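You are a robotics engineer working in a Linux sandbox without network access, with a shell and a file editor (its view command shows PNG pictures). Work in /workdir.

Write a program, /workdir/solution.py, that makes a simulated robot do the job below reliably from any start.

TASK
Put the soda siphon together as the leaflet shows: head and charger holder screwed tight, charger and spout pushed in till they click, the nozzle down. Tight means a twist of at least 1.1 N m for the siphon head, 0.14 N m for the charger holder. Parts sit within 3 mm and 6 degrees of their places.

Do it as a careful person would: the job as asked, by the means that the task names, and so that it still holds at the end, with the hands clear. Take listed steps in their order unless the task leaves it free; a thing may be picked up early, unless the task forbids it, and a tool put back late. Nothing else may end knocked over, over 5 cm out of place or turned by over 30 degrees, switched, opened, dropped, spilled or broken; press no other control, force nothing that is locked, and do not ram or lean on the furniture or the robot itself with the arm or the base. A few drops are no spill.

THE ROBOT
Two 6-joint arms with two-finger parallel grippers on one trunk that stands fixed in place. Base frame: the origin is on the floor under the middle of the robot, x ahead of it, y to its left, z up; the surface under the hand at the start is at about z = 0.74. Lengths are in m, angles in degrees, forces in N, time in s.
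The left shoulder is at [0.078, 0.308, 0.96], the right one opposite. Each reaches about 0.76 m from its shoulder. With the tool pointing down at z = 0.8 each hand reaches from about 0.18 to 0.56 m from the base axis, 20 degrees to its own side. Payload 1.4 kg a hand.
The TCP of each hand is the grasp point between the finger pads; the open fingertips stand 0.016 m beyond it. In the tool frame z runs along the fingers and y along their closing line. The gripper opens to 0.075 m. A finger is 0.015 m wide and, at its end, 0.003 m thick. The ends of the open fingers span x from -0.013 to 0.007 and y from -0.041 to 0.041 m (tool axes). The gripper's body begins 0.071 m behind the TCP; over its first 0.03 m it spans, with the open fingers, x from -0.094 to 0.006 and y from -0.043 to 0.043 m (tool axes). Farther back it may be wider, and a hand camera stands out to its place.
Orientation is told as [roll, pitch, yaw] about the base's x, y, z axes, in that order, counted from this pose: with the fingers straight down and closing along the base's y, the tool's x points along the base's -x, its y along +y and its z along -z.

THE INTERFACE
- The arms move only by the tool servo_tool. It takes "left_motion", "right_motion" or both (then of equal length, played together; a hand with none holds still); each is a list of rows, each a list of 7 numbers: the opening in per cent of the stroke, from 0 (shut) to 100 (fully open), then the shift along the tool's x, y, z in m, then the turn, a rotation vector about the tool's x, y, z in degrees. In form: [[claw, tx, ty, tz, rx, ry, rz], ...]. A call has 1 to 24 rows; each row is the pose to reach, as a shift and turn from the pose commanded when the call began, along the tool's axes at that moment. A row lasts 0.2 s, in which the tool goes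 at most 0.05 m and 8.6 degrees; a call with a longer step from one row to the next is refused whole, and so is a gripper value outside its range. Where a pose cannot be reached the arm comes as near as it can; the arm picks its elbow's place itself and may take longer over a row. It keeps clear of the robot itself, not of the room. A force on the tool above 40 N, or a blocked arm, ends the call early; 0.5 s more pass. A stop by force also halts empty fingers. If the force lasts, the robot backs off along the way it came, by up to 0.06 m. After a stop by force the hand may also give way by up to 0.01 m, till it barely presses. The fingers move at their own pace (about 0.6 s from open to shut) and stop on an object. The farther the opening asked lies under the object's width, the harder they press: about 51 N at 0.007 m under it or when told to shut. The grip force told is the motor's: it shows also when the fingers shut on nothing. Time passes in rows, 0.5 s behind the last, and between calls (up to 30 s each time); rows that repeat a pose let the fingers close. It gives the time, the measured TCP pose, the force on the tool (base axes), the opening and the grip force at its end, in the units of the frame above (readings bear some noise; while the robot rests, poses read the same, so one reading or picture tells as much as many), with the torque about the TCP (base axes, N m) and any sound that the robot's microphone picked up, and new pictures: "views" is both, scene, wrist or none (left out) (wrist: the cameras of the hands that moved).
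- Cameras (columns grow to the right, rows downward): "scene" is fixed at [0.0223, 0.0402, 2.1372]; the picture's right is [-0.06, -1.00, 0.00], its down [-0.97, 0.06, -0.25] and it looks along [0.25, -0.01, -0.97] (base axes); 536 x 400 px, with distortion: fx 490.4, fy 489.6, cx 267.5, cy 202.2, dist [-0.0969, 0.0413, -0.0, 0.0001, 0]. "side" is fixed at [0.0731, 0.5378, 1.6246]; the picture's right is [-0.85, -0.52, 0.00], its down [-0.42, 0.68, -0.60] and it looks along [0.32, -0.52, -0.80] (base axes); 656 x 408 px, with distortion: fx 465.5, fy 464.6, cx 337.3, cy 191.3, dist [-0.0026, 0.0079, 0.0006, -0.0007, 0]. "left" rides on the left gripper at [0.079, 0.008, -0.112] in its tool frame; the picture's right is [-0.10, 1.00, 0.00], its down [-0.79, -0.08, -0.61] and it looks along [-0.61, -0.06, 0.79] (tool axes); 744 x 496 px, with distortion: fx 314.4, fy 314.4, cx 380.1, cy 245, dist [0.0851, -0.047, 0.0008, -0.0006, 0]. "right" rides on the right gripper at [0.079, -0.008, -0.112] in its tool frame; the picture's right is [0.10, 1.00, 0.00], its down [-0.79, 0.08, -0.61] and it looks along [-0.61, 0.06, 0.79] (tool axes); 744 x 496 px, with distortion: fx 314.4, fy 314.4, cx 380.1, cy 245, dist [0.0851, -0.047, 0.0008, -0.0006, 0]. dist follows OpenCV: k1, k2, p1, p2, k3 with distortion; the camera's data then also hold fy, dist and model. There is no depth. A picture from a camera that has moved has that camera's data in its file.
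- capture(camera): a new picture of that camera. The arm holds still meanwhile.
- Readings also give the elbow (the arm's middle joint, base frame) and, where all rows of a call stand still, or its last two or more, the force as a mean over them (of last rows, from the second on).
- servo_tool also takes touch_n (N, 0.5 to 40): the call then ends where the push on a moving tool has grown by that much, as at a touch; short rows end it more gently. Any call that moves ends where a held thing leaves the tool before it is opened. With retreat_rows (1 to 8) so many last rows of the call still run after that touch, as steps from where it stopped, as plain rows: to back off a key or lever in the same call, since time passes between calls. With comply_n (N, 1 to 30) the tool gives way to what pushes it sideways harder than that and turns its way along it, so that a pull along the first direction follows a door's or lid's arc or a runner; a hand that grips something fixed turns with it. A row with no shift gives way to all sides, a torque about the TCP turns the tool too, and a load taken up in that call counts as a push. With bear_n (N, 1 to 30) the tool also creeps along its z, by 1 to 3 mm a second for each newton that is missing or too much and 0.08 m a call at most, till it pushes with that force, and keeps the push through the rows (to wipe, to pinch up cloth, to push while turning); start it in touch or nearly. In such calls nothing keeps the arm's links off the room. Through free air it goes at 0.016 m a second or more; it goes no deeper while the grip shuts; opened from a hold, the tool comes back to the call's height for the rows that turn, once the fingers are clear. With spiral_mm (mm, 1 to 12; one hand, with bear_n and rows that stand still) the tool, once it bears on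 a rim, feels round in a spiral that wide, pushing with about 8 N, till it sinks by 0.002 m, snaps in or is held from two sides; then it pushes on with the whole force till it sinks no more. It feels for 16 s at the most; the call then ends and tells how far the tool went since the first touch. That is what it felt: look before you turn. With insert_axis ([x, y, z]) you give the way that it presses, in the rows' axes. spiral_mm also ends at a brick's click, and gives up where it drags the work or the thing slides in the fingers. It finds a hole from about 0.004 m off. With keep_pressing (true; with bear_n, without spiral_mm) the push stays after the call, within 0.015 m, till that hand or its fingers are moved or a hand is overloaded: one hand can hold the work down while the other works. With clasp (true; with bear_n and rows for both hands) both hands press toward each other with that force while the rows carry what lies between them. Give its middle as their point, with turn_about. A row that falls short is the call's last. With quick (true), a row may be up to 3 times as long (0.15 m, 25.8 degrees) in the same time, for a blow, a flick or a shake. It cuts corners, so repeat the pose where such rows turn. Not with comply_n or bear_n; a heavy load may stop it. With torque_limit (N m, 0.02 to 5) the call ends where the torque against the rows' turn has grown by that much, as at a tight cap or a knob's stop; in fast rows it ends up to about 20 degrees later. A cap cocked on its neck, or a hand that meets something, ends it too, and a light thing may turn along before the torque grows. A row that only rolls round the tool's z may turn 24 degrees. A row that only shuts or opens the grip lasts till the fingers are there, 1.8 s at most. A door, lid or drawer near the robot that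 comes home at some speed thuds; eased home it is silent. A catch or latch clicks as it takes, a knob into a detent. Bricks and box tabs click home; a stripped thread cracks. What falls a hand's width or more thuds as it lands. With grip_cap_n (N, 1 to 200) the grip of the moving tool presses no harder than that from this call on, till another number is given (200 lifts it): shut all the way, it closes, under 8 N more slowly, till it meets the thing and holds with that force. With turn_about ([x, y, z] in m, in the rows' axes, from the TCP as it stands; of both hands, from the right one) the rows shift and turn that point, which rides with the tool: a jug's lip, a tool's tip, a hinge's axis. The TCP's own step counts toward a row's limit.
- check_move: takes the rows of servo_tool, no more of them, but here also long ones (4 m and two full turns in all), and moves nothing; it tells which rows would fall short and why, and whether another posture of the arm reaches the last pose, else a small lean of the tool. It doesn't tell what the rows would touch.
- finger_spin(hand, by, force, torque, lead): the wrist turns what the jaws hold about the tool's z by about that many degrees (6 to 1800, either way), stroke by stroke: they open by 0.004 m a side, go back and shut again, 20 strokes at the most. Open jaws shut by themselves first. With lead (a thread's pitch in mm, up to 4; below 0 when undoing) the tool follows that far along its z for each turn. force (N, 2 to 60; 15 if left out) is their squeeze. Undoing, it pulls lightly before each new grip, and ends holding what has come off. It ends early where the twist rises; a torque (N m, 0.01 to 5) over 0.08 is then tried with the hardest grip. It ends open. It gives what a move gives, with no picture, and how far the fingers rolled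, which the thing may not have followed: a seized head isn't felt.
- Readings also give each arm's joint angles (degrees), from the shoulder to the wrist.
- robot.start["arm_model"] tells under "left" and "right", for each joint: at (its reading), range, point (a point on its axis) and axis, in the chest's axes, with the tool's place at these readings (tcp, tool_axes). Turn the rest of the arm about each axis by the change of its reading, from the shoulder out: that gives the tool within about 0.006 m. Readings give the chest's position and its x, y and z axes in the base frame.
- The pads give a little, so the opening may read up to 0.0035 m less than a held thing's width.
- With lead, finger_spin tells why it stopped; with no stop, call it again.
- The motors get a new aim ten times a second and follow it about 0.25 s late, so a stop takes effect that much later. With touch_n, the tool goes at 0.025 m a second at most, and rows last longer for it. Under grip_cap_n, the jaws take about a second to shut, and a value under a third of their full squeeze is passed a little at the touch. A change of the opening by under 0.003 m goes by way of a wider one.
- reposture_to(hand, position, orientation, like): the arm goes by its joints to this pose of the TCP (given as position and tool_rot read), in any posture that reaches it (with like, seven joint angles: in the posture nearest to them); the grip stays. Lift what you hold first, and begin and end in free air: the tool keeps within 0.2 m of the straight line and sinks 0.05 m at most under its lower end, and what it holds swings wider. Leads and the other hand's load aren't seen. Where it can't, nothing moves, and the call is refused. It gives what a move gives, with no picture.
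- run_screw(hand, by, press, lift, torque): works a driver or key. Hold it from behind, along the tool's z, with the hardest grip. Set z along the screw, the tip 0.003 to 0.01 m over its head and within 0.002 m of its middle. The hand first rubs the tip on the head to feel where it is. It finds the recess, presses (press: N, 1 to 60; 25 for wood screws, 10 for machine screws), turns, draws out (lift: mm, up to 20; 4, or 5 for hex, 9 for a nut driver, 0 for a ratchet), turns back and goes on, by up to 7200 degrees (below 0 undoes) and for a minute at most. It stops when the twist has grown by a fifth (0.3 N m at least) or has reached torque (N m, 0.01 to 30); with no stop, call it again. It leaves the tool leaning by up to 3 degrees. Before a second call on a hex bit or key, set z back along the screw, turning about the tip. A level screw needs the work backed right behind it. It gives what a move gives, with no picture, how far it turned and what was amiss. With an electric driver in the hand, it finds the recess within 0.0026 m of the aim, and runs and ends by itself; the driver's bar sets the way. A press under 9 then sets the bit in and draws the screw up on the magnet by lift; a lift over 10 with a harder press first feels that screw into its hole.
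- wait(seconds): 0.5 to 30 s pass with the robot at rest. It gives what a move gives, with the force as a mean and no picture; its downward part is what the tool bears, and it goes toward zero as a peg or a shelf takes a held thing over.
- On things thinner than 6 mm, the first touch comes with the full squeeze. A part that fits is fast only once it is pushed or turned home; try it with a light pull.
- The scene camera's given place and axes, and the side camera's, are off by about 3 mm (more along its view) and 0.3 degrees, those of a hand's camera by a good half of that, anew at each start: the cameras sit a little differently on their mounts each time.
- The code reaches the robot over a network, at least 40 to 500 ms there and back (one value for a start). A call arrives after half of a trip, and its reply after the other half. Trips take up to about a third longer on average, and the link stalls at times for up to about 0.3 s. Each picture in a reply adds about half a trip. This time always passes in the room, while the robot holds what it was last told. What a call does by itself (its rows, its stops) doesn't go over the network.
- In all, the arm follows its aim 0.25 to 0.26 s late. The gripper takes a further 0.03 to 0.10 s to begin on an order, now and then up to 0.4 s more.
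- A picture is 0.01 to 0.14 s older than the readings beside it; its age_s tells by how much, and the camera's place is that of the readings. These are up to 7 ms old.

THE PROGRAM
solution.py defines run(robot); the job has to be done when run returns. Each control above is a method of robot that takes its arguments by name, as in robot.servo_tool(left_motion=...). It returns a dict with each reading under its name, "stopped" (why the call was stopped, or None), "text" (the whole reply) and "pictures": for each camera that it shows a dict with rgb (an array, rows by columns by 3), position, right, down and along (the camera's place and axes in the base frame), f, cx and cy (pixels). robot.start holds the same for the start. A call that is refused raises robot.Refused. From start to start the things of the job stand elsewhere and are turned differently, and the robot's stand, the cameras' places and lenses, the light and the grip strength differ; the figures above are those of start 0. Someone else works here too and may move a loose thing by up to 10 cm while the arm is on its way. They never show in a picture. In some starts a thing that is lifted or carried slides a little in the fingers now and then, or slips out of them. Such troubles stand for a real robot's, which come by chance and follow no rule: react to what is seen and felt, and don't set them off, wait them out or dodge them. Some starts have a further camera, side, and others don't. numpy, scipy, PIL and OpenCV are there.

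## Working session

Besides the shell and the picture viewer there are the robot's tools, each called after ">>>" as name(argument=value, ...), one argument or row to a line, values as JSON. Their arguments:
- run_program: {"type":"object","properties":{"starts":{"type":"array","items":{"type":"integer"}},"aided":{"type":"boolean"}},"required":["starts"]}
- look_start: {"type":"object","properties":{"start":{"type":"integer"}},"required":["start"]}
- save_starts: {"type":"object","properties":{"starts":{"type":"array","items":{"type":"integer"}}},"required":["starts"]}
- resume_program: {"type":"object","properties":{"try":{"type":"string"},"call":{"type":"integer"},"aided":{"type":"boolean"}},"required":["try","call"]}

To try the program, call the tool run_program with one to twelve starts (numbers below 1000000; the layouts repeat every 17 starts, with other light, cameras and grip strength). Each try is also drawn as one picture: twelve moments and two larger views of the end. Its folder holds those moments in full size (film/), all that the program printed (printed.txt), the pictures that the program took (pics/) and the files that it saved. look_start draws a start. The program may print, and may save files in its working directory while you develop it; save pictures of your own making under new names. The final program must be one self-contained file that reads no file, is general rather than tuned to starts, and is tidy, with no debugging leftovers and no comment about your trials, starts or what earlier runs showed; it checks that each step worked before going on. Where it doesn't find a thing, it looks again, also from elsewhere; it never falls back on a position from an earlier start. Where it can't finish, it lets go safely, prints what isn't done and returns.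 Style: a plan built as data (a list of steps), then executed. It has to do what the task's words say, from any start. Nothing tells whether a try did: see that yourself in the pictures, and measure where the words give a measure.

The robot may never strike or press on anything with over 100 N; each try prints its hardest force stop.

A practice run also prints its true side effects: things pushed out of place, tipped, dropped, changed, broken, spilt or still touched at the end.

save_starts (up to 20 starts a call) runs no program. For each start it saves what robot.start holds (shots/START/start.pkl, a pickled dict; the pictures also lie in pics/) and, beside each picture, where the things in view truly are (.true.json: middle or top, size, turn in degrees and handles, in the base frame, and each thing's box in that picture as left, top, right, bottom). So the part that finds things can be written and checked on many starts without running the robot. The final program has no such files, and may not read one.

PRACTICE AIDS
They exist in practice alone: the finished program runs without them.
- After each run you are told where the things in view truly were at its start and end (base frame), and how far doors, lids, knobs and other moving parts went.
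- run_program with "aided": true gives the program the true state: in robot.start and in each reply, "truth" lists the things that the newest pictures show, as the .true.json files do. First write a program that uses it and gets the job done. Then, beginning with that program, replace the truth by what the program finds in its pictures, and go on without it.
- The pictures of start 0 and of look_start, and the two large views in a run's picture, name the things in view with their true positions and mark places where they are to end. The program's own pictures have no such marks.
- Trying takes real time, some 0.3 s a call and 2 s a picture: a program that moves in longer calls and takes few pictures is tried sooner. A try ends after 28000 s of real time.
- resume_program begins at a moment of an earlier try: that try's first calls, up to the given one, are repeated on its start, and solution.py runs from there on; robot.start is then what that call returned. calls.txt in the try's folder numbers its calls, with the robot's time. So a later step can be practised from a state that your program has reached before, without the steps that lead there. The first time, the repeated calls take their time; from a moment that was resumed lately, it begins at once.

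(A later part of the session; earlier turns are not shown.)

```bash
cd /workdir && cat src/d_belief.py src/e_vision.py
```

```text
# ---------------------------------------------------------------- what is known of the poses

TABLE = 0.74
MOUNT = pose(np.array([79.1, -8, -112]) * MM,
             orthonormal(np.array([[0.0979, 0.9952, 0], [-0.7871, 0.0772, -0.6119], [-0.609, 0.0601, 0.7909]]).T))
MOUNTS = {"right": MOUNT, "left": np.diag([1, -1, 1, 1]) @ MOUNT @ np.diag([-1, 1, 1, 1])}
BACKLASH = np.radians([-0.13, -0.04, -0.01, 0, -0.06, -0.08])
WANDER = spread(0.8, 0.15)


class Belief:
    """One Kalman filter over the arms' errors and the poses of all things.

    Each entry has six numbers. A pose is held against its parent: the room (None), a hand or another thing.
    A hand is its arm's base, the joints with their offsets and sag, a wander that changes with the posture,
    and the tool's own offset."""

    def __init__(self, chains):
        self.chains = chains
        kinds = ("", " base", " offset", " sag", " wander", " camera")
        names = [side + kind for side in SIDES for kind in kinds] + list(SHAPES)
        self.slot = {name: slice(6 * i, 6 * i + 6) for i, name in enumerate(names)}
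        self.P = np.zeros((6 * len(names),) * 2)
        self.parent, self.local, self.hands = {}, {}, {}
        self.q = {side: chains[side].zero for side in SIDES}
        self.heading = {side: np.zeros(6) for side in SIDES}
        for side in SIDES:
            self.put(side + " base", pose(chains[side].points[0], turn(Y, -0.95)), spread(8, 0.5))
            self.put(side + " offset", np.zeros(6), spread(np.radians(0.35) / MM, 3.5))
            self.put(side + " sag", np.radians([0, 1.1, 0, 4, 9, 0]), np.diag(np.radians([0, 0.8, 0.8, 3, 5, 0]) ** 2))
            self.put(side + " wander", np.zeros(6), WANDER)
            self.put(side, pose(np.array([1.2, 0, -2]) * MM), spread(2, 0.3))
            self.put(side + " camera", MOUNTS[side], spread(1.5, 0.25), side)
        self.first_doubt = self.P.copy()

    def put(self, name, local, cov, parent=None):
        self.forget(name)
        self.parent[name], self.local[name] = parent, local
        self.P[self.slot[name], self.slot[name]] = cov

    def forget(self, name):
        self.P[self.slot[name]] = self.P[:, self.slot[name]] = 0
        self.local.pop(name, None)
        self.parent.pop(name, None)

    def things(self):
        return [name for name in SHAPES if name in self.local]

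    def root(self, name):
        """The hand that carries a thing, or else the thing that stands on the table under it."""
        while name not in SIDES and self.parent[name]:
            name = self.parent[name]
        return name

    def copy(self):
        other = copy.copy(self)
        other.P, other.parent, other.local = self.P.copy(), dict(self.parent), dict(self.local)
        other.q, other.heading, other.hands = dict(self.q), dict(self.heading), dict(self.hands)
        return other

    # -- hands

    def base(self, side):
        return self.local[side + " base"] @ pose(-self.chains[side].points[0])

    def joint_errors(self, side, q):
        offset = self.local[side + " offset"] + BACKLASH * self.heading[side]
        return offset + self.local[side + " sag"] * self.chains[side].levers(q + offset)

    def arm_at(self, side, q):
        """The true pose of the tool and the true places of the joints at these readings."""
        T, _, points = self.chains[side].frames(q + self.joint_errors(side, q))
        base = self.base(side)
        return nudged(base @ T, self.local[side + " wander"]) @ self.local[side], apply(base, points)

    def posture(self, side, goal):
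        """The readings at which the tool truly has this pose, and the room left to the arm's limits in degrees."""
        chain = self.chains[side]
        flange = nudged(goal @ inverse(self.local[side]), -self.local[side + " wander"])
        bent, spare = chain.solve(inverse(self.base(side)) @ flange)
        q = bent - self.joint_errors(side, bent - self.joint_errors(side, bent))
        room = np.degrees(np.minimum(q - chain.limits[:, 0], chain.limits[:, 1] - q).min(-1))
        return q, np.minimum(room, spare / MM - 3)

    def moved(self, side, q):
        change = q - self.q[side]
        self.heading[side] = np.where(np.abs(change) > np.radians(0.15), np.sign(change), self.heading[side])
        self.q[side] = q
        self.hands.pop(side, None)
        travel = np.degrees(norm(change * [1, 1, 1, 0.7, 0.7, 0.5]))
        keep, slot = np.exp(-travel / 80 - 0.02 * min(travel, 1)), self.slot[side + " wander"]
        self.local[side + " wander"] = self.local[side + " wander"] * keep
        self.P[slot] *= keep
        self.P[:, slot] *= keep
        self.P[slot, slot] += WANDER * (1 - keep ** 2)

    # -- poses

    def pose(self, name):
        if name is None:
            return np.eye(4)
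        if name in SIDES:
            if name not in self.hands:
                self.hands[name] = self.arm_at(name, self.q[name])[0]
            return self.hands[name]
        return self.pose(self.parent[name]) @ self.local[name]

    def linear(self, name):
        """A pose in the room, and how its twist follows from the filter's entries."""
        J = np.zeros((6, len(self.P)))
        if name is None:
            return np.eye(4), J
        if name in SIDES:
            chain, q, base = self.chains[name], self.q[name], self.local[name + " base"]
            bent = q + self.joint_errors(name, q)
            flange, by_joint = chain.jacobian(bent)
            above = nudged(self.base(name) @ flange, self.local[name + " wander"])
            J[:, self.slot[name + " base"]] = carry(origin(above) - origin(base))
            J[:, self.slot[name + " offset"]] = both(axes(base)) @ by_joint
            J[:, self.slot[name + " sag"]] = both(axes(base)) @ by_joint * chain.levers(bent)
            J[:, self.slot[name + " wander"]] = np.eye(6)
        else:
            above, J = self.linear(self.parent[name])
        T = above @ self.local[name]
        J = carry(origin(T) - origin(above)) @ J
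        J[:, self.slot[name]] += both(axes(above))
        return T, J

    def relative(self, name, frame):
        """A pose in the axes of another, and how its twist in those axes follows from the entries."""
        (T, J), (F, K) = self.linear(name), self.linear(frame)
        return inverse(F) @ T, both(axes(F).T) @ (J - carry(origin(T) - origin(F)) @ K)

    def doubt(self, name, frame, point=(0, 0, 0)):
        """The covariance of a point of a thing, in the axes of another."""
        T, J = self.relative(name, frame)
        J = (carry(rotate(axes(T), point)) @ J)[:3]
        return J @ self.P @ J.T

    def loosen(self, name, cov, point=(0, 0, 0)):
        """The thing may have moved about this point of it; cov is given in its parent's axes."""
        M = np.eye(6) if self.local[name].ndim == 1 else carry(-rotate(axes(self.local[name]), point))
        self.P[self.slot[name], self.slot[name]] += M @ cov @ M.T

    def attach(self, name, parent):
        """From now on the thing moves with this parent."""
        local, J = self.relative(name, parent)
        M = np.eye(len(self.P))
        M[self.slot[name]] = J
        self.P = M @ self.P @ M.T
        self.parent[name], self.local[name] = parent, local

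    def respin(self, name, spin):
        """Counts a round thing's axes from another side of it."""
        self.local[name], M = self.local[name] @ spin, np.eye(len(self.P))
        for child in self.things():
            if self.parent[child] == name:
                self.local[child] = inverse(spin) @ self.local[child]
                M[self.slot[child], self.slot[child]] = both(axes(spin).T)
        self.P = M @ self.P @ M.T

    def update(self, J, information, pull):
        """Takes in a measurement with the cost (J x)' information (J x) / 2 - pull' (J x)."""
        PJ = self.P @ J.T
        gain = PJ @ np.linalg.inv(np.eye(len(J)) + information @ J @ PJ)
        step = gain @ pull
        self.P = self.P - gain @ information @ PJ.T
        self.P, self.hands = (self.P + self.P.T) / 2, {}
        for name, local in self.local.items():
            own = step[self.slot[name]]
            self.local[name] = local + own if local.ndim == 1 else nudged(local, own)

    def tie(self, name, frame, point, at, rows, mm, axis=None, degrees=1.0):
        """A point of the thing lies at the given place of the frame along the frame's axes named by rows;
        axis = (direction in the thing, direction in the frame) makes these two agree as well."""
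        T, J = self.relative(name, frame)
        J = carry(rotate(axes(T), point)) @ J
        information, error = np.zeros((6, 6)), np.r_[np.asarray(at) - apply(T, point), 0, 0, 0]
        information[rows, rows] = (mm * MM) ** -2
        if axis is not None:
            now, wanted = rotate(axes(T), axis[0]), unit(axis[1])
            error[3:] = unit(cross(now, wanted)) * np.radians(degrees_between(now, wanted))
            information[3:, 3:] = (np.eye(3) - np.outer(wanted, wanted)) / np.radians(degrees) ** 2
        self.update(J, information, information @ error)


# ---------------------------------------------------------------- seeing

def ramp(x, zero, one):
    return np.clip((x - zero) / (one - zero), 0, 1)


# How well a colour suits a surface, from its brightness v and its green and blue shares g and b; the table is 1.
COLOURS = {
    "black": lambda v, g, b: ramp(v, 0.7, 0.42) * ramp(b, 0.55, 0.75) * ramp(b, 1.6, 1.3),
    "red": lambda v, g, b: ramp(g, 0.78, 0.58) * ramp(b - g, -0.16, -0.08),
    "orange": lambda v, g, b: ramp(g, 0.74, 0.62) * ramp(b - g, -0.08, -0.16) * ramp(v, 0.4, 0.7),
    "gold": lambda v, g, b: ramp(g, 0.58, 0.68) * ramp(b - g, -0.2, -0.38),
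    "wood": lambda v, g, b: ramp(g, 0.58, 0.68) * ramp(b - g, -0.07, -0.16) * ramp(b - g, -0.48, -0.36),
    "blue": lambda v, g, b: ramp(b, 1.25, 1.7),
    "paper": lambda v, g, b: ramp(v, 0.95, 1.3) * ramp(b, 0.65, 0.8) * ramp(b, 1.4, 1.2),
    "white top": lambda v, g, b: ramp(v, 0.75, 1.1) * ramp(b, 0.65, 0.8) * ramp(b, 1.4, 1.2) * ramp(
        v / (cv2.morphologyEx(v, cv2.MORPH_OPEN, np.ones((27, 27))) + 0.01), 1.04, 1.22),
    "white": lambda v, g, b: ramp(v, 0.2, 0.4) * ramp(b, 0.65, 0.8) * ramp(b, 1.4, 1.2),
}
LOOKS_LIKE = {"hand": "black", "black top": "black", "hole": "black", "gold top": "gold"}
PALETTE = [LOOKS_LIKE.get(s, s) for s in SURFACES]
NONE, HAND = SURFACES.index("none"), SURFACES.index("hand")


def sample(image, uv):
    """Bilinear samples at an array of pixels with three dimensions."""
    uv = uv.astype(np.float32)
    return cv2.remap(image, uv[..., 0], uv[..., 1], cv2.INTER_LINEAR, borderMode=cv2.BORDER_REPLICATE)


def windows(image, uv, reach):
    """The square patches around some pixels."""
    uv = np.round(uv).astype(int)
    low = uv.min(0)
    crop = cv2.warpAffine(image, np.c_[np.eye(2), reach - low], (uv.max(0) - low + 2 * reach + 1).tolist(),
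                          flags=cv2.INTER_NEAREST)
    return sliding_window_view(crop, (2 * reach + 1,) * 2)[uv[:, 1] - low[1], uv[:, 0] - low[0]]


class View:
    """A hand camera's picture, with its colours told against the table's."""

    def __init__(self, side, picture, grey):
        self.side, self.camera, self.lens = side, side + " camera", Lens(picture)
        self.image = picture["rgb"].astype(np.float32) / np.float32(grey)
        self.maps = {}

    def colour(self, name):
        if "shares" not in self.maps:
            red, green, blue = cv2.split(cv2.GaussianBlur(self.image, (0, 0), 0.7))
            self.maps["shares"] = (np.maximum(np.maximum(red, green), blue), (green + 0.05) / (red + 0.05),
                                   (blue + 0.05) / (red + 0.05))
        if name not in self.maps:
            self.maps[name] = COLOURS[name](*self.maps["shares"])
        return self.maps[name]

    def edges(self):
        """Each pixel's edge strength times the cosine and the sine of twice its direction."""
        if "edges" not in self.maps:
            tone = cv2.GaussianBlur(np.sqrt(self.image + 0.05), (0, 0), 0.8)
            gx, gy = cv2.Sobel(tone, -1, 1, 0, scale=0.125), cv2.Sobel(tone, -1, 0, 1, scale=0.125)
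            xx, yy, xy = (cv2.transform(a * b, np.ones((1, 3))) for a, b in ((gx, gx), (gy, gy), (gx, gy)))
            size = np.sqrt(xx + yy) + 1e-6
            gain = 1 / (size * (size + 0.025))
            self.maps["edges"] = ((xx - yy) * gain, 2 * xy * gain)
        return self.maps["edges"]

    def suits(self, outline, fetch):
        """How well the colours on both sides suit each point of an outline; fetch(map, points, side) reads a map."""
        result = None
        for a, b in set(zip(outline.inner, outline.outer)):
            chosen, weight = np.flatnonzero((outline.inner == a) & (outline.outer == b)), np.float32(1)
            for own, far, side in ((PALETTE[a], PALETTE[b], -1), (PALETTE[b], PALETTE[a], 1)):
                if own in COLOURS:
                    weight = weight * (0.2 + 0.8 * fetch(self.colour(own), chosen, side))
                elif own == "none" and far in COLOURS and far != "white":
                    weight = weight * (1 - 0.7 * fetch(self.colour(far), chosen, side))
            if np.ndim(weight):
                result = np.ones((len(outline.uv),) + weight.shape[1:], np.float32) if result is None else result
                result[chosen] = weight
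        return 1 if result is None else result


def scenery(belief, widths, camera, without=()):
    """All known shapes with their poses in a camera's axes."""
    back = inverse(belief.pose(camera))
    shapes = {name: SHAPES[name] for name in belief.things()}
    shapes.update({side: hand_shape(side, round(widths[side], 4)) for side in SIDES})
    return {name: (shape, back @ belief.pose(name)) for name, shape in shapes.items() if name not in without}


def cast(scene, rays):
    """Distance, surface and the number in the scene of what each ray from the camera meets first."""
    depth, surface, number = np.full(len(rays), np.inf), np.zeros(len(rays), int), np.full(len(rays), -1)
    for i, (shape, T) in enumerate(scene):
        d, s = shape.cast(T, rays)
        nearer = d < depth
        depth[nearer], surface[nearer], number[nearer] = d[nearer], s[nearer], i
    return depth, surface, number


class Outline:
    """The visible edges of a shape whose pose T is given in the camera's axes."""

    def __init__(self, shape, T, lens, others, count=150):
        self.lens, self.points, self.share = lens, np.zeros((0, 3)), 0.0
        distance = max(norm(apply(T, shape.centre)), 0.06)
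        spacing = max(2.5 * distance / lens.f[0], shape.radius / 25)
        points, tangents = shape.edges(origin(inverse(T)), spacing)
        seen, along = apply(T, points), tangents @ axes(T).T
        across = cross(unit(seen), along)
        keep = lens.inside(lens.pixels(seen), 4) & (norm(across) > 0.1)
        if not keep.any():
            return
        points, tangents, seen, across = points[keep], tangents[keep], seen[keep], unit(across[keep])
        aside = across * 0.25 * distance / lens.f[0]
        rays = unit(np.vstack([seen - aside, seen + aside]))
        depth, surface = (a.reshape(2, -1) for a in shape.cast(T, rays))
        own = (depth.max(0) > norm(seen) - MM) & (surface[0] != surface[1])
        points, tangents, seen, across = points[own], tangents[own], seen[own], across[own]
        depth, surface = depth[:, own], surface[:, own]
        wide = aside[own] * 6
        near, behind, _ = (a.reshape(2, -1) for a in cast(others, unit(np.vstack([seen - wide, seen + wide]))))
        surface = np.where((near < depth - MM) & (surface == NONE), behind, surface)
        looks = np.array(PALETTE)[surface]
        clear = (near.min(0) > norm(seen) - 3 * MM) & ~((looks[0] == looks[1]) & (behind == HAND).any(0))
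        self.share = clear.sum() / max(len(clear), 1) * keep.mean()
        self.length = clear.sum() * spacing * lens.f[0] / distance
        chosen = np.flatnonzero(clear)
        chosen = chosen[np.unique(np.linspace(0, len(chosen) - 1, min(count, len(chosen))).round().astype(int))]
        self.points, self.tangents = points[chosen], tangents[chosen]
        self.inner, self.outer = surface[:, chosen]
        self.across = across[chosen] @ axes(T)
        self.place(T)

    def place(self, T):
        """Projects the same points for another pose: pixels, normals, and pixels per twist."""
        seen = apply(T, self.points)
        self.uv = self.lens.pixels(seen)
        by_shift = np.swapaxes(self.lens.pixels(seen[:, None] + 1e-5 * np.eye(3)) - self.uv[:, None], 1, 2) / 1e-5
        tangent = unit(rotate(by_shift, self.tangents @ axes(T).T))
        normal = tangent[:, ::-1] * [-1, 1]
        self.normal = normal * np.where(dot(normal, rotate(by_shift, self.across @ axes(T).T)) < 0, -1, 1)[:, None]
        self.by_twist = np.concatenate([by_shift, -by_shift @ skew(seen - origin(T))], -1)
        self.normal_by_twist = np.einsum("ni,nij->nj", self.normal, self.by_twist)


class Match:
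    """A shape fitted to a picture. The pose is prior + root @ z, so z counts standard deviations."""

    def __init__(self, view, shape, prior, cov, others):
        self.view, self.shape, self.prior, self.others = view, shape, prior, others
        values, vectors = np.linalg.eigh(cov + spread(0.3, 0.2))
        self.root = vectors * np.sqrt(values)
        self.z, self.support, self.outline = np.zeros(6), 0.0, None

    def pose(self):
        return nudged(self.prior, self.root @ self.z)

    def draw(self):
        self.outline = Outline(self.shape, self.pose(), self.view.lens, self.others)
        return len(self.outline.points) >= 12 and self.view.lens.inside(self.outline.uv).all()

    def blur(self):
        """How many pixels the prior leaves open."""
        return np.sqrt((norm(self.outline.by_twist @ self.root) ** 2).mean(0).max())

    def scan(self, reach, bends=True):
        """Tries all shifts within reach for a few changes of size and tilt, and keeps the best."""
        line, view = self.outline, self.view
        field = line.by_twist @ self.root
        mean = field.mean(0)
        still = np.linalg.svd(mean)[2][2:].T
        _, sizes, ways = np.linalg.svd(line.normal_by_twist @ self.root @ still, full_matrices=False)
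        steps = np.minimum(2.0 * sizes[:3] / np.sqrt(len(field)) / 1.3, [5, 2, 1] if bends else 0).astype(int)
        trials = np.array(list(itertools.product(*(np.arange(-n, n + 1) * 2.2 / (n + 0.3) for n in steps))))
        trials = trials[norm(trials) < 2.9] @ ways[:3] @ still.T
        offsets = np.clip(np.round(np.einsum("nij,tj->tni", field, trials)), -25, 25).astype(int)
        slack = np.abs(offsets).max()
        angle = 2 * np.arctan2(line.normal[:, 1], line.normal[:, 0]).astype(np.float32)[:, None, None]
        cos, sin = (windows(m, line.uv, reach + slack) for m in view.edges())
        response = np.maximum(cos * np.cos(angle) + sin * np.sin(angle), 0) * view.suits(
            line, lambda m, i, side: windows(m, line.uv[i] + 2 * side * line.normal[i], reach + slack))
        response = cv2.dilate(response.reshape(-1, response.shape[2]), np.ones((3, 3))).reshape(response.shape)
        patches = sliding_window_view(response, (2 * reach + 1,) * 2, axis=(1, 2))
        shifts = np.stack(np.meshgrid(*[np.arange(-reach, reach + 1)] * 2), -1) @ np.linalg.pinv(mean).T
        best = -np.inf
        for trial, offset in zip(trials, offsets + slack):
            fit = cv2.blur(patches[np.arange(len(offset)), offset[:, 1], offset[:, 0]].mean(0), (2, 2), anchor=(0, 0))
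            score = fit - dot(self.z + trial + shifts, self.z + trial + shifts) / 150
            if score.max() > best:
                best, at = score.max(), np.unravel_index(score.argmax(), score.shape)
                z, self.support = self.z + trial + shifts[at], fit[at]
        self.z = z

    def probe(self, reach):
        """The distance along each normal to the likeliest edge, and how good that edge is."""
        line, view = self.outline, self.view
        s = np.arange(-reach - 1.25, reach + 1.3, 0.5)
        path = line.uv[:, None] + s[:, None] * line.normal[:, None]
        beside = (line.normal[:, ::-1] * [-1, 1])[:, None]
        profile = sum(sample(view.image, path + k * beside) for k in (-1, 0, 1)) / 3
        step = norm(profile[:, 3:] - profile[:, :-3])
        s, path = (s[3:] + s[:-3]) / 2, (path[:, 3:] + path[:, :-3]) / 2
        angle = 2 * np.arctan2(line.normal[:, 1], line.normal[:, 0])[:, None]
        cos, sin = (sample(m, path) for m in view.edges())
        good = np.maximum(cos * np.cos(angle) + sin * np.sin(angle), 0) * view.suits(
            line, lambda m, i, side: sample(m, path[i] + 2 * side * line.normal[i, None]))
        peak = (step[:, 1:-1] >= step[:, 2:]) & (step[:, 1:-1] > step[:, :-2])
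        score = peak * good[:, 1:-1] * np.sqrt(step[:, 1:-1]) * np.exp(-0.5 * (s[1:-1] / (0.8 * reach)) ** 2)
        rows, i = np.arange(len(score)), score.argmax(1) + 1
        a, b, c = step[rows, i - 1], step[rows, i], step[rows, i + 1]
        found = score.max(1) > 0
        return np.where(found, s[i] + 0.25 * (a - c) / np.minimum(a - 2 * b + c, -1e-6), 0), found * good[rows, i]

    def settle(self, reach):
        """One round of robust least squares on the edges near the outline."""
        self.outline.place(self.pose())
        gap, good = self.probe(reach)
        J = self.outline.normal_by_twist
        A, start = J @ self.root, self.z
        trust = good * min(1.0, self.outline.length / 6 / len(gap)) / max(0.5, reach / 3) ** 2
        for _ in range(5):
            miss = gap - A @ (self.z - start)
            weight = trust / (1 + (miss / (reach / 3)) ** 2)
            self.z = np.linalg.solve(A.T @ (weight[:, None] * A) + np.eye(6), A.T @ (weight * (gap + A @ start)))
        self.support = float(np.mean(good * ramp(np.abs(gap - A @ (self.z - start)), 1.6, 0.6)))
        self.information, self.pull = J.T @ (weight[:, None] * J), J.T @ (weight * (gap + A @ start))

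    def find(self, guess=None, reach=70):
        """Looks near the guess, or as far around the prior as that leaves open. False if the shape is out of view."""
        if guess is not None:
            self.z = np.linalg.solve(self.root, twist_to(self.prior, guess))
        if not self.draw():
            return False
        if self.blur() > 1.2:
            self.scan(int(min(3.5 * self.blur() + 2, reach)))
        return True

    def polish(self):
        for reaches in ((4, 3), (2, 1.5, 1.5)):
            if not self.draw():
                self.support = 0.0
                return
            for reach in reaches:
                self.settle(reach)

    def evidence(self):
        """The fit as information, no surer than shapes and lenses allow."""
        T = self.pose()
        middle = apply(T, self.outline.points.mean(0))
        floor = spread(0.12 + 0.7 * norm(middle), 0.3)
        floor[:3, :3] += np.outer(middle, middle) * 0.005 ** 2
        M = carry(origin(T) - middle)
        soften = np.linalg.inv(np.eye(6) + self.information @ M @ floor @ M.T)
        return soften @ self.information, soften @ self.pull
```

```bash
cd /workdir && cat src/f_find.py src/g_space.py
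```

```text
# ---------------------------------------------------------------- finding the things

BENCH = ((0.13, 0.64), (-0.58, 0.48))
LYING = {"tube": pose((0, 0, 4 * MM), turn(Y, 86))}
# name: its colour, the middle of that colour in the thing (mm), half its width (mm), turns to try (degrees)
MARKS = {
    "bottle": ("red", (0, 0, 70), 30, [0]),
    "gasket": ("orange", (0, 0, 4), 14, [0]),
    "foot": ("black", (0, 0, 10), 40, [0]),
    "block": ("wood", (0, 0, 28), 45, range(0, 180, 20)),
    "tube": ("blue", (0, 0, 148), 11, range(0, 360, 15)),
    "sleeve": ("white top", (0, 0, 56), 17, [0]),
    "holder": ("black", (0, 0, 40), 16, [0]),
    "charger": ("gold", (0, 0, 38), 10, [0]),
    "head": ("gold", (52, 0, 50), 9, range(0, 360, 20)),
    "spout": ("black", (-18, 0, 0), 10, range(0, 360, 20)),
}
ENOUGH = {"bottle": 0.4, "gasket": 0.4, "foot": 0.35, "block": 0.35, "tube": 0.3, "sleeve": 0.35, "holder": 0.4,
          "charger": 0.35, "head": 0.3, "spout": 0.3, "left": 0.3, "right": 0.3}


def resting_poses(name):
    """The ways a thing may rest, as poses over the point (0, 0) of the table, with how far each may be off."""
    turns = MARKS[name][3]
    free = np.ptp(turns) / len(turns)
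    if name == "tube":
        ways = [(LYING[name], spread((60, 60, 0.7), (0.5, 0.5, free))),
                (pose((0, 0, 8 * MM), turn(Y, 21)), spread((60, 60, 5), (6, 6, 6)))]
    elif name == "spout":
        ways = [(pose((0, 0, 47.4 * MM)), spread((60, 60, 1.5), (3, 2, free)))]
    else:
        ways = [(np.eye(4), spread((60, 60, 0.1), (0.1, 0.1, free)))]
    return [(pose((0, 0, TABLE), turn(Z, yaw)) @ T, cov) for T, cov in ways for yaw in turns]


def patches_of(view, camera, scene, colour, height, size, count):
    """Places at this height over the table where the picture shows an unexplained patch of a colour."""
    cell = 3 * MM
    grid = np.stack(np.meshgrid(*(np.arange(*span, cell) for span in BENCH), [height]), -1)[:, :, 0]
    seen = apply(inverse(camera), grid)
    uv = view.lens.pixels(seen)
    level = sample(view.colour(colour), uv) * view.lens.inside(uv)
    lit = level > 0.1
    depth, surface, _ = cast(scene, unit(seen[lit]))
    level[lit] *= (depth > norm(seen[lit]) - 15 * MM) & (np.array(PALETTE)[surface] != colour)
    scale = size * MM / cell
    level = cv2.morphologyEx(level, cv2.MORPH_CLOSE, np.ones((2 * int(min(scale, 5)) + 1,) * 2))
    blob = cv2.GaussianBlur(level, (0, 0), 0.6 * scale) - 0.9 * cv2.GaussianBlur(level, (0, 0), 1.8 * scale)
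    peaks = (blob >= cv2.dilate(blob, np.ones((2 * int(scale) + 1,) * 2))) & (blob > 0.1)
    return grid[peaks][np.argsort(-blob[peaks])[:count]]


class Eyes:
    """Keeps the belief in step with the hand cameras' pictures."""

    def __init__(self, belief, widths, grey):
        self.belief, self.widths, self.grey = belief, widths, grey

    def view(self, side, picture):
        return View(side, picture, self.grey[side])

    def learn_grey(self, side, shots):
        """The table's colour in this camera: the middle of the brighter half of the table's middle."""
        grid = np.stack(np.meshgrid(np.linspace(0.2, 0.46, 40), np.linspace(-0.3, 0.2, 60), [TABLE]), -1).reshape(-1, 3)
        colours = []
        for camera, picture in shots:
            lens = Lens(picture)
            uv = lens.pixels(apply(inverse(camera), grid))
            u, v = uv[lens.inside(uv) & (uv[:, 1] < 200)].astype(int).T
            colours.append(picture["rgb"][v, u])
        colours = np.vstack(colours).astype(float) + 1
        shade = colours / colours.mean(1, keepdims=True)
        self.grey[side] = np.median(shade, 0) * np.percentile(colours.mean(1), 60)

    def match(self, view, name, belief=None):
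        belief = belief or self.belief
        scene = scenery(belief, self.widths, view.camera)
        shape, _ = scene.pop(name)
        prior, J = belief.relative(name, view.camera)
        match = Match(view, shape, prior, J @ belief.P @ J.T, list(scene.values()))
        match.name, match.J = name, J
        return match

    def accept(self, match):
        self.belief.update(match.J, *match.evidence())

    def track(self, view, name):
        """Refines a known thing. True if it is seen, False if it should show but does not, else None."""
        match = self.match(view, name)
        if not match.find() or match.outline.share < 0.25:
            return None
        plain = match.outline.share > 0.6 and match.blur() < 20
        match.polish()
        self.note(view, match)
        if match.support > ENOUGH[name] and match.outline.share > 0.2 and norm(match.z) < 5.5:
            self.accept(match)
            return True
        return False if plain else None

    def note(self, view, match):
        pass

    def candidates(self, view, name, near=None):
        """The best fit for each likely place of a thing that rests on the table, best first."""
        colour, mark, size, _ = MARKS[name]
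        belief = self.belief.copy()
        belief.forget(name)
        camera, scene = belief.pose(view.camera), list(scenery(belief, self.widths, view.camera).values())
        found = []
        for height, ways in itertools.groupby(resting_poses(name), lambda w: round(apply(w[0], np.array(mark) * MM)[2], 3)):
            ways = list(ways)
            for place in patches_of(view, camera, scene, colour, height, size, 3):
                if near is not None and norm((place - near)[:2]) > 0.17:
                    continue
                trials = []
                for T, cov in ways:
                    belief.put(name, shifted(T, place - apply(T, np.array(mark) * MM)), cov)
                    match = self.match(view, name, belief)
                    match.start = belief.local[name], cov
                    if match.draw() and match.outline.share > 0.45:
                        reach = int(4 + (0.5 * size + 3) * MM * view.lens.f[0] / norm(place - origin(camera)))
                        match.scan(reach, bends=len(ways) == 1)
                        trials.append(match)
                trials = sorted(trials, key=lambda m: -m.support)[:3]
                for match in trials:
                    if match.draw():
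                        match.scan(5)
                    match.polish()
                trials = [m for m in trials if m.support > 0 and m.outline.share > 0.45]
                found += sorted(trials, key=lambda m: -m.support)[:1]
        return sorted(found, key=lambda m: -m.support)

    def adopt(self, match):
        self.belief.put(match.name, *match.start)
        self.accept(match)

    def track_all(self, view, names=None):
        """Refines the known things, the surest to be told first; returns what was told of each."""
        return {name: self.track(view, name) for name in MARKS
                if name in self.belief.local and (names is None or name in names)}

    def track_fingers(self, view):
        """The fingers show where the camera sits on its hand."""
        return self.track(view, view.side)


class Shot:
    """A picture with the postures that it was taken in."""

    def __init__(self, eyes, side, picture):
        self.side, self.picture = side, picture
        self.q, self.heading = dict(eyes.belief.q), dict(eyes.belief.heading)

    def recall(self, eyes):
        for side in SIDES:
            eyes.belief.moved(side, self.q[side])
        eyes.belief.heading = dict(self.heading)
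        return eyes.view(self.side, self.picture)


def find_leaflet(eyes, shots):
    """Tries all places of the leaning sheet for a border that is white inside and not outside."""
    share, zero = np.linspace(0.02, 0.98, 30), np.zeros(30)
    border = [(np.c_[zero + out, (share - 0.5) * 420], 1) for out in (5, 295)]
    border += [(np.c_[share * 300, zero + y], 1) for y in (-205, 205)]
    border += [(np.c_[zero + out, (share - 0.5) * 420], -1) for out in (-8, 308)]
    border += [(np.c_[share * 300, zero + y], -1) for y in (-218, 218)]
    up, across = np.vstack([b[0] for b in border]).T
    points, signs = np.c_[up * 0.543, across, up * 0.84] * MM, np.repeat([b[1] for b in border], 30)
    x, y, yaw = (a.ravel() for a in np.meshgrid(np.arange(0.46, 0.66, 0.007), np.arange(-0.22, 0.22, 0.008), [-3, 0, 3]))
    poses, score = pose(np.c_[x, y, 0 * x + TABLE], turn(Z, yaw)), 0
    for shot in shots:
        view = shot.recall(eyes)
        uv = view.lens.pixels(apply(inverse(eyes.belief.pose(view.camera)) @ poses, points))
        white = cv2.GaussianBlur(view.colour("paper"), (0, 0), 1.5)
        score = score + (sample(white, uv) * view.lens.inside(uv)) @ signs
    eyes.belief.put("leaflet", poses[score.argmax()], spread(0, 0))


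def find_in_shots(eyes, shots, name):
    """Adopts the place of a thing that most of the pictures agree on."""
    best = None
    for shot in shots:
        for match in eyes.candidates(shot.recall(eyes), name)[:1]:
            if match.support < ENOUGH[name]:
                continue
            trial = Eyes(eyes.belief.copy(), eyes.widths, eyes.grey)
            trial.adopt(match)
            votes = [trial.track(other.recall(trial), name) for other in shots if other is not shot]
            merit = match.support - ENOUGH[name] + 0.1 * votes.count(True) - 0.15 * votes.count(False)
            if merit > (best[0] if best else 0):
                best = merit, trial.belief
        if best and best[0] > 0.3:
            break
    if best:
        vars(eyes.belief).update(vars(best[1]))
    return bool(best)


def read_survey(eyes, shots):
    """Finds the things, and the arms' errors with them, from pictures of the whole table."""
    belief, now = eyes.belief, Shot(eyes, None, None)
    for side in SIDES:
        eyes.learn_grey(side, [(belief.arm_at(side, s.q[side])[0] @ MOUNTS[side], s.picture)
                               for s in shots if s.side == side])
    for shot in shots:
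        view = shot.recall(eyes)
        eyes.track_fingers(view)
        eyes.track_all(view)
        for name in ("bottle", "gasket", "foot", "block"):
            if name not in belief.local:
                for match in eyes.candidates(view, name)[:1]:
                    if match.support > ENOUGH[name] + 0.15 and match.outline.share > 0.7:
                        eyes.adopt(match)
    belief.P = belief.first_doubt.copy()
    for name in belief.things():
        belief.loosen(name, spread((8, 8, 0.1), (0.1, 0.1, 3)))
    for side in SIDES:
        for name in (side + " offset", side + " base"):
            belief.P[belief.slot[name], belief.slot[name]] *= 0.25
    for shot in shots:
        view = shot.recall(eyes)
        eyes.track_fingers(view)
        eyes.track_all(view)
    find_leaflet(eyes, shots)
    for name in ("bottle", "gasket", "foot", "block", "spout", "tube", "head", "charger", "holder", "sleeve"):
        if name not in belief.local:
            find_in_shots(eyes, shots, name)
    for side in SIDES:
        belief.moved(side, now.q[side])
    belief.heading = now.heading


# ---------------------------------------------------------------- keeping clear

# Balls (x, y, z, radius) in mm that fill a finger, with y counted from its inner face, and the rest of the hand.
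FINGER_BALLS = np.array([
    (-4, 1.3, 14.5, 1.6), (4, 1.3, 14.5, 1.6), (-8.5, 2, 8, 2.2), (3, 2.4, 8, 2.5), (-13.5, 2.5, 0, 2.7), (-5, 3, 0, 3),
    (2, 3.3, 0, 3.3), (-19, 3, -9, 3.2), (-9, 3.8, -9, 4), (1, 4.4, -9, 4.5), (-26, 4, -20, 4.5), (-13, 5, -20, 5.3),
    (-1, 6.5, -20, 6.5), (-36, 5, -33, 5.3), (-20, 7, -33, 7.2), (-3, 9, -33, 9), (-55, 7, -51, 7.5), (-38, 8, -48, 8.5),
    (-22, 10, -48, 10), (-5, 13, -48, 12), (-84, 13, -65, 10), (-62, 13, -63, 11), (-36, 13, -61, 12), (-6, 14, -61, 12)])
BODY_BALLS = np.array([(x, y, -67, 8) for x in (-6, -30) for y in (-24, -8, 8, 24)]
                      + [(x, y, -89, 20) for x in (-16, -44, -74) for y in (-25, 0, 25)]
                      + [(-44, 0, -118, 33), (-44, 0, -150, 35), (15, 0, -125, 13), (48, 0, -125, 13)])
HAND_BALLS = 2 * len(FINGER_BALLS) + len(BODY_BALLS) + 1
PLATE = Shape(Hull(box((-150, 162), (-440, 440), (798, 857)), "hand"))
SURROUNDINGS = Shape(*(Hull(box((-500, 300), (side * near, side * 1200), (-100, top)), "none")
                       for side in (-1, 1) for near, top in ((465, 60), (550, 130))),
                     *(Hull(box((-20, 300), (side * 480, side * 1200), (0, 270)), "none") for side in (-1, 1)),
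                     Hull(box((190, 400), (-1200, 1200), (-100, 1000)), "none"))


def hand_balls(side, width):
    finger = FINGER_BALLS + [0, width / 2 / MM, 0, 0]
    return np.vstack([finger, finger * [1, -1, 1, 1], BODY_BALLS, (87, 8 * OUTWARD[side], -122, 23)]) * MM


def robot_balls(belief, side, q, width, load=None):
    """Centres and radii of balls that fill an arm in these postures: the hand, its load, then the links."""
    T, joints = belief.arm_at(side, q)
    balls = hand_balls(side, width)
    if load is not None:
        shape, local = load
        balls = np.vstack([balls, np.c_[apply(local, shape.filling[:, :3]), shape.filling[:, 3]]])
    wrist = apply(T, WRIST)
    motor = wrist + unit(joints[..., 4, :] - wrist) * 50 * MM
    line = lambda a, b, n: [joints[..., a, :] + s * (joints[..., b, :] - joints[..., a, :]) for s in np.arange(n) / n]
    links = np.stack([wrist, motor, (motor + joints[..., 3, :]) / 2] + line(3, 2, 6) + line(2, 1, 5), -2)
    radii = np.r_[balls[:, 3], np.array([36, 38, 38, 42] + [36] * 5 + [50] + [40] * 4) * MM]
    return np.concatenate([apply(T, balls[:, :3]), links], -2), radii


class Room:
    """The clearances of one arm, with a given opening and load, from everything else."""
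    FAR = 0.05

    def __init__(self, belief, widths, side, width=None, load=None, without=()):
        self.belief, self.side, self.width = belief, side, widths[side] if width is None else width
        carried = {s: next((n for n in belief.things() if belief.parent[n] == s), None) for s in SIDES}
        loads = {s: (SHAPES[n], belief.local[n]) if n and n not in without else None for s, n in carried.items()}
        self.load = load or loads[side]
        self.shapes = {n: (SHAPES[n], belief.pose(n)) for n in belief.things()
                       if n not in without and n not in carried.values()}
        self.shapes["plate"] = PLATE, np.eye(4)
        if "leaflet" in belief.local:
            self.shapes["surroundings"] = SURROUNDINGS, pose(origin(belief.pose("leaflet")))
        other = OTHER[side]
        self.other = robot_balls(belief, other, belief.q[other], widths[other], loads[other])
        self.names = list(self.shapes) + ["table", "arm"]

    def gaps(self, q, loaded=True):
        """For each posture, the gap to each of self.names; at most FAR."""
        centres, radii = robot_balls(self.belief, self.side, np.atleast_2d(q), self.width, self.load if loaded else None)
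        gaps = [shape.gap(T, centres, radii, self.FAR).min(1) for shape, T in self.shapes.values()]
        gaps.append((centres[..., 2] - radii).min(1) - TABLE)
        theirs, sizes = self.other
        square = dot(centres, centres)[..., None] + dot(theirs, theirs) - 2 * centres @ theirs.T
        gaps.append((np.sqrt(np.maximum(square, 0)) - sizes - radii[:, None]).min((1, 2)))
        return np.minimum(np.transpose(gaps), self.FAR)

    def needs(self, usual, **special):
        """Gaps to keep, in mm: the usual one, or a special one from things named."""
        return np.array([special.get(name, usual + 8 * (name in ("arm", "plate"))) for name in self.names]) * MM

    def spare(self, q, needs, loaded=True):
        return (self.gaps(q, loaded) - needs).min(1)


def joint_line(a, b, degrees=2.0):
    count = int(np.degrees(norm((b - a) * [1, 1, 1, 0.6, 0.6, 0.4])) / degrees) + 1
    return a + np.arange(1, count + 1)[:, None] / count * (b - a)


def effort(a, b):
    return np.degrees(norm((b - a) * [1, 1, 1, 0.6, 0.6, 0.4]))


def tool_turns(tilts, azimuths, rolls=(0,)):
    """Turns of the tool: leaning from straight down toward an azimuth, then rolled about the fingers."""
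    tilt, azimuth, roll = (a.ravel() for a in np.meshgrid(tilts, azimuths, rolls, indexing="ij"))
    return turn(Z, azimuth) @ turn(Y, -tilt) @ DOWN @ turn(Z, roll)


def route(room, start, goal):
    """Postures that lead clear from one posture to another, or None."""
    belief, side = room.belief, room.side
    ends = belief.arm_at(side, np.array([start, goal]))[0]

    def stations(q, T):
        shifts = [Z * up for up in (0.04, 0.08, 0.13, 0.19)] + [-T[:3, 2] * back + Z * up for back in (0.05, 0.1)
                                                                for up in (0, 0.06)]
        postures, room_left = belief.posture(side, shifted(T, np.array(shifts)))
        raised = q + np.radians([(0, -12, 0, 0, 0, 0), (0, 0, -18, 0, 0, 0), (0, -20, -10, 10, 0, 0)])
        return [q, *postures[room_left > 1], *np.clip(raised, *(belief.chains[side].limits + [0.03, -0.03]).T)]

    places = np.array([(x, y * OUTWARD[side], z) for x in (0.26, 0.38) for y in (0.12, 0.25, 0.38) for z in (1.0, 1.1)])
    hubs, room_left = belief.posture(side, pose(places[:, None], tool_turns([10, 40], [0])).reshape(-1, 4, 4))
    nodes = np.array([start, goal, *stations(start, ends[0])[1:], *stations(goal, ends[1])[1:], *hubs[room_left > 1]])
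    at_ends = room.gaps(np.array([start, goal]))
    for margin in (22, 12, 5):
        full = room.needs(margin)
        needs = lambda q: np.minimum(full, np.min(at_ends[:, None] - 1.5 * MM + 0.3 * MM * np.array(
            [effort(q, start), effort(q, goal)])[..., None], 0))
        usable = (room.gaps(nodes) >= needs(nodes)).all(1)
        cost = np.where(usable & usable[:, None], effort(nodes, nodes[:, None]) + 6, 0)
        cleared = set()
        for _ in range(120):
            before = dijkstra(cost, indices=0, return_predecessors=True)[1]
            if before[1] < 0:
                break
            chain = [1]
            while chain[0]:
                chain.insert(0, before[chain[0]])
            for a, b in set(zip(chain, chain[1:])) - cleared:
                line = joint_line(nodes[a], nodes[b])
                if (room.gaps(line) < needs(line)).any():
                    cost[a, b] = cost[b, a] = 0
                    break
                cleared.add((a, b))
            else:
                return nodes[chain[1:]]
    return None
```

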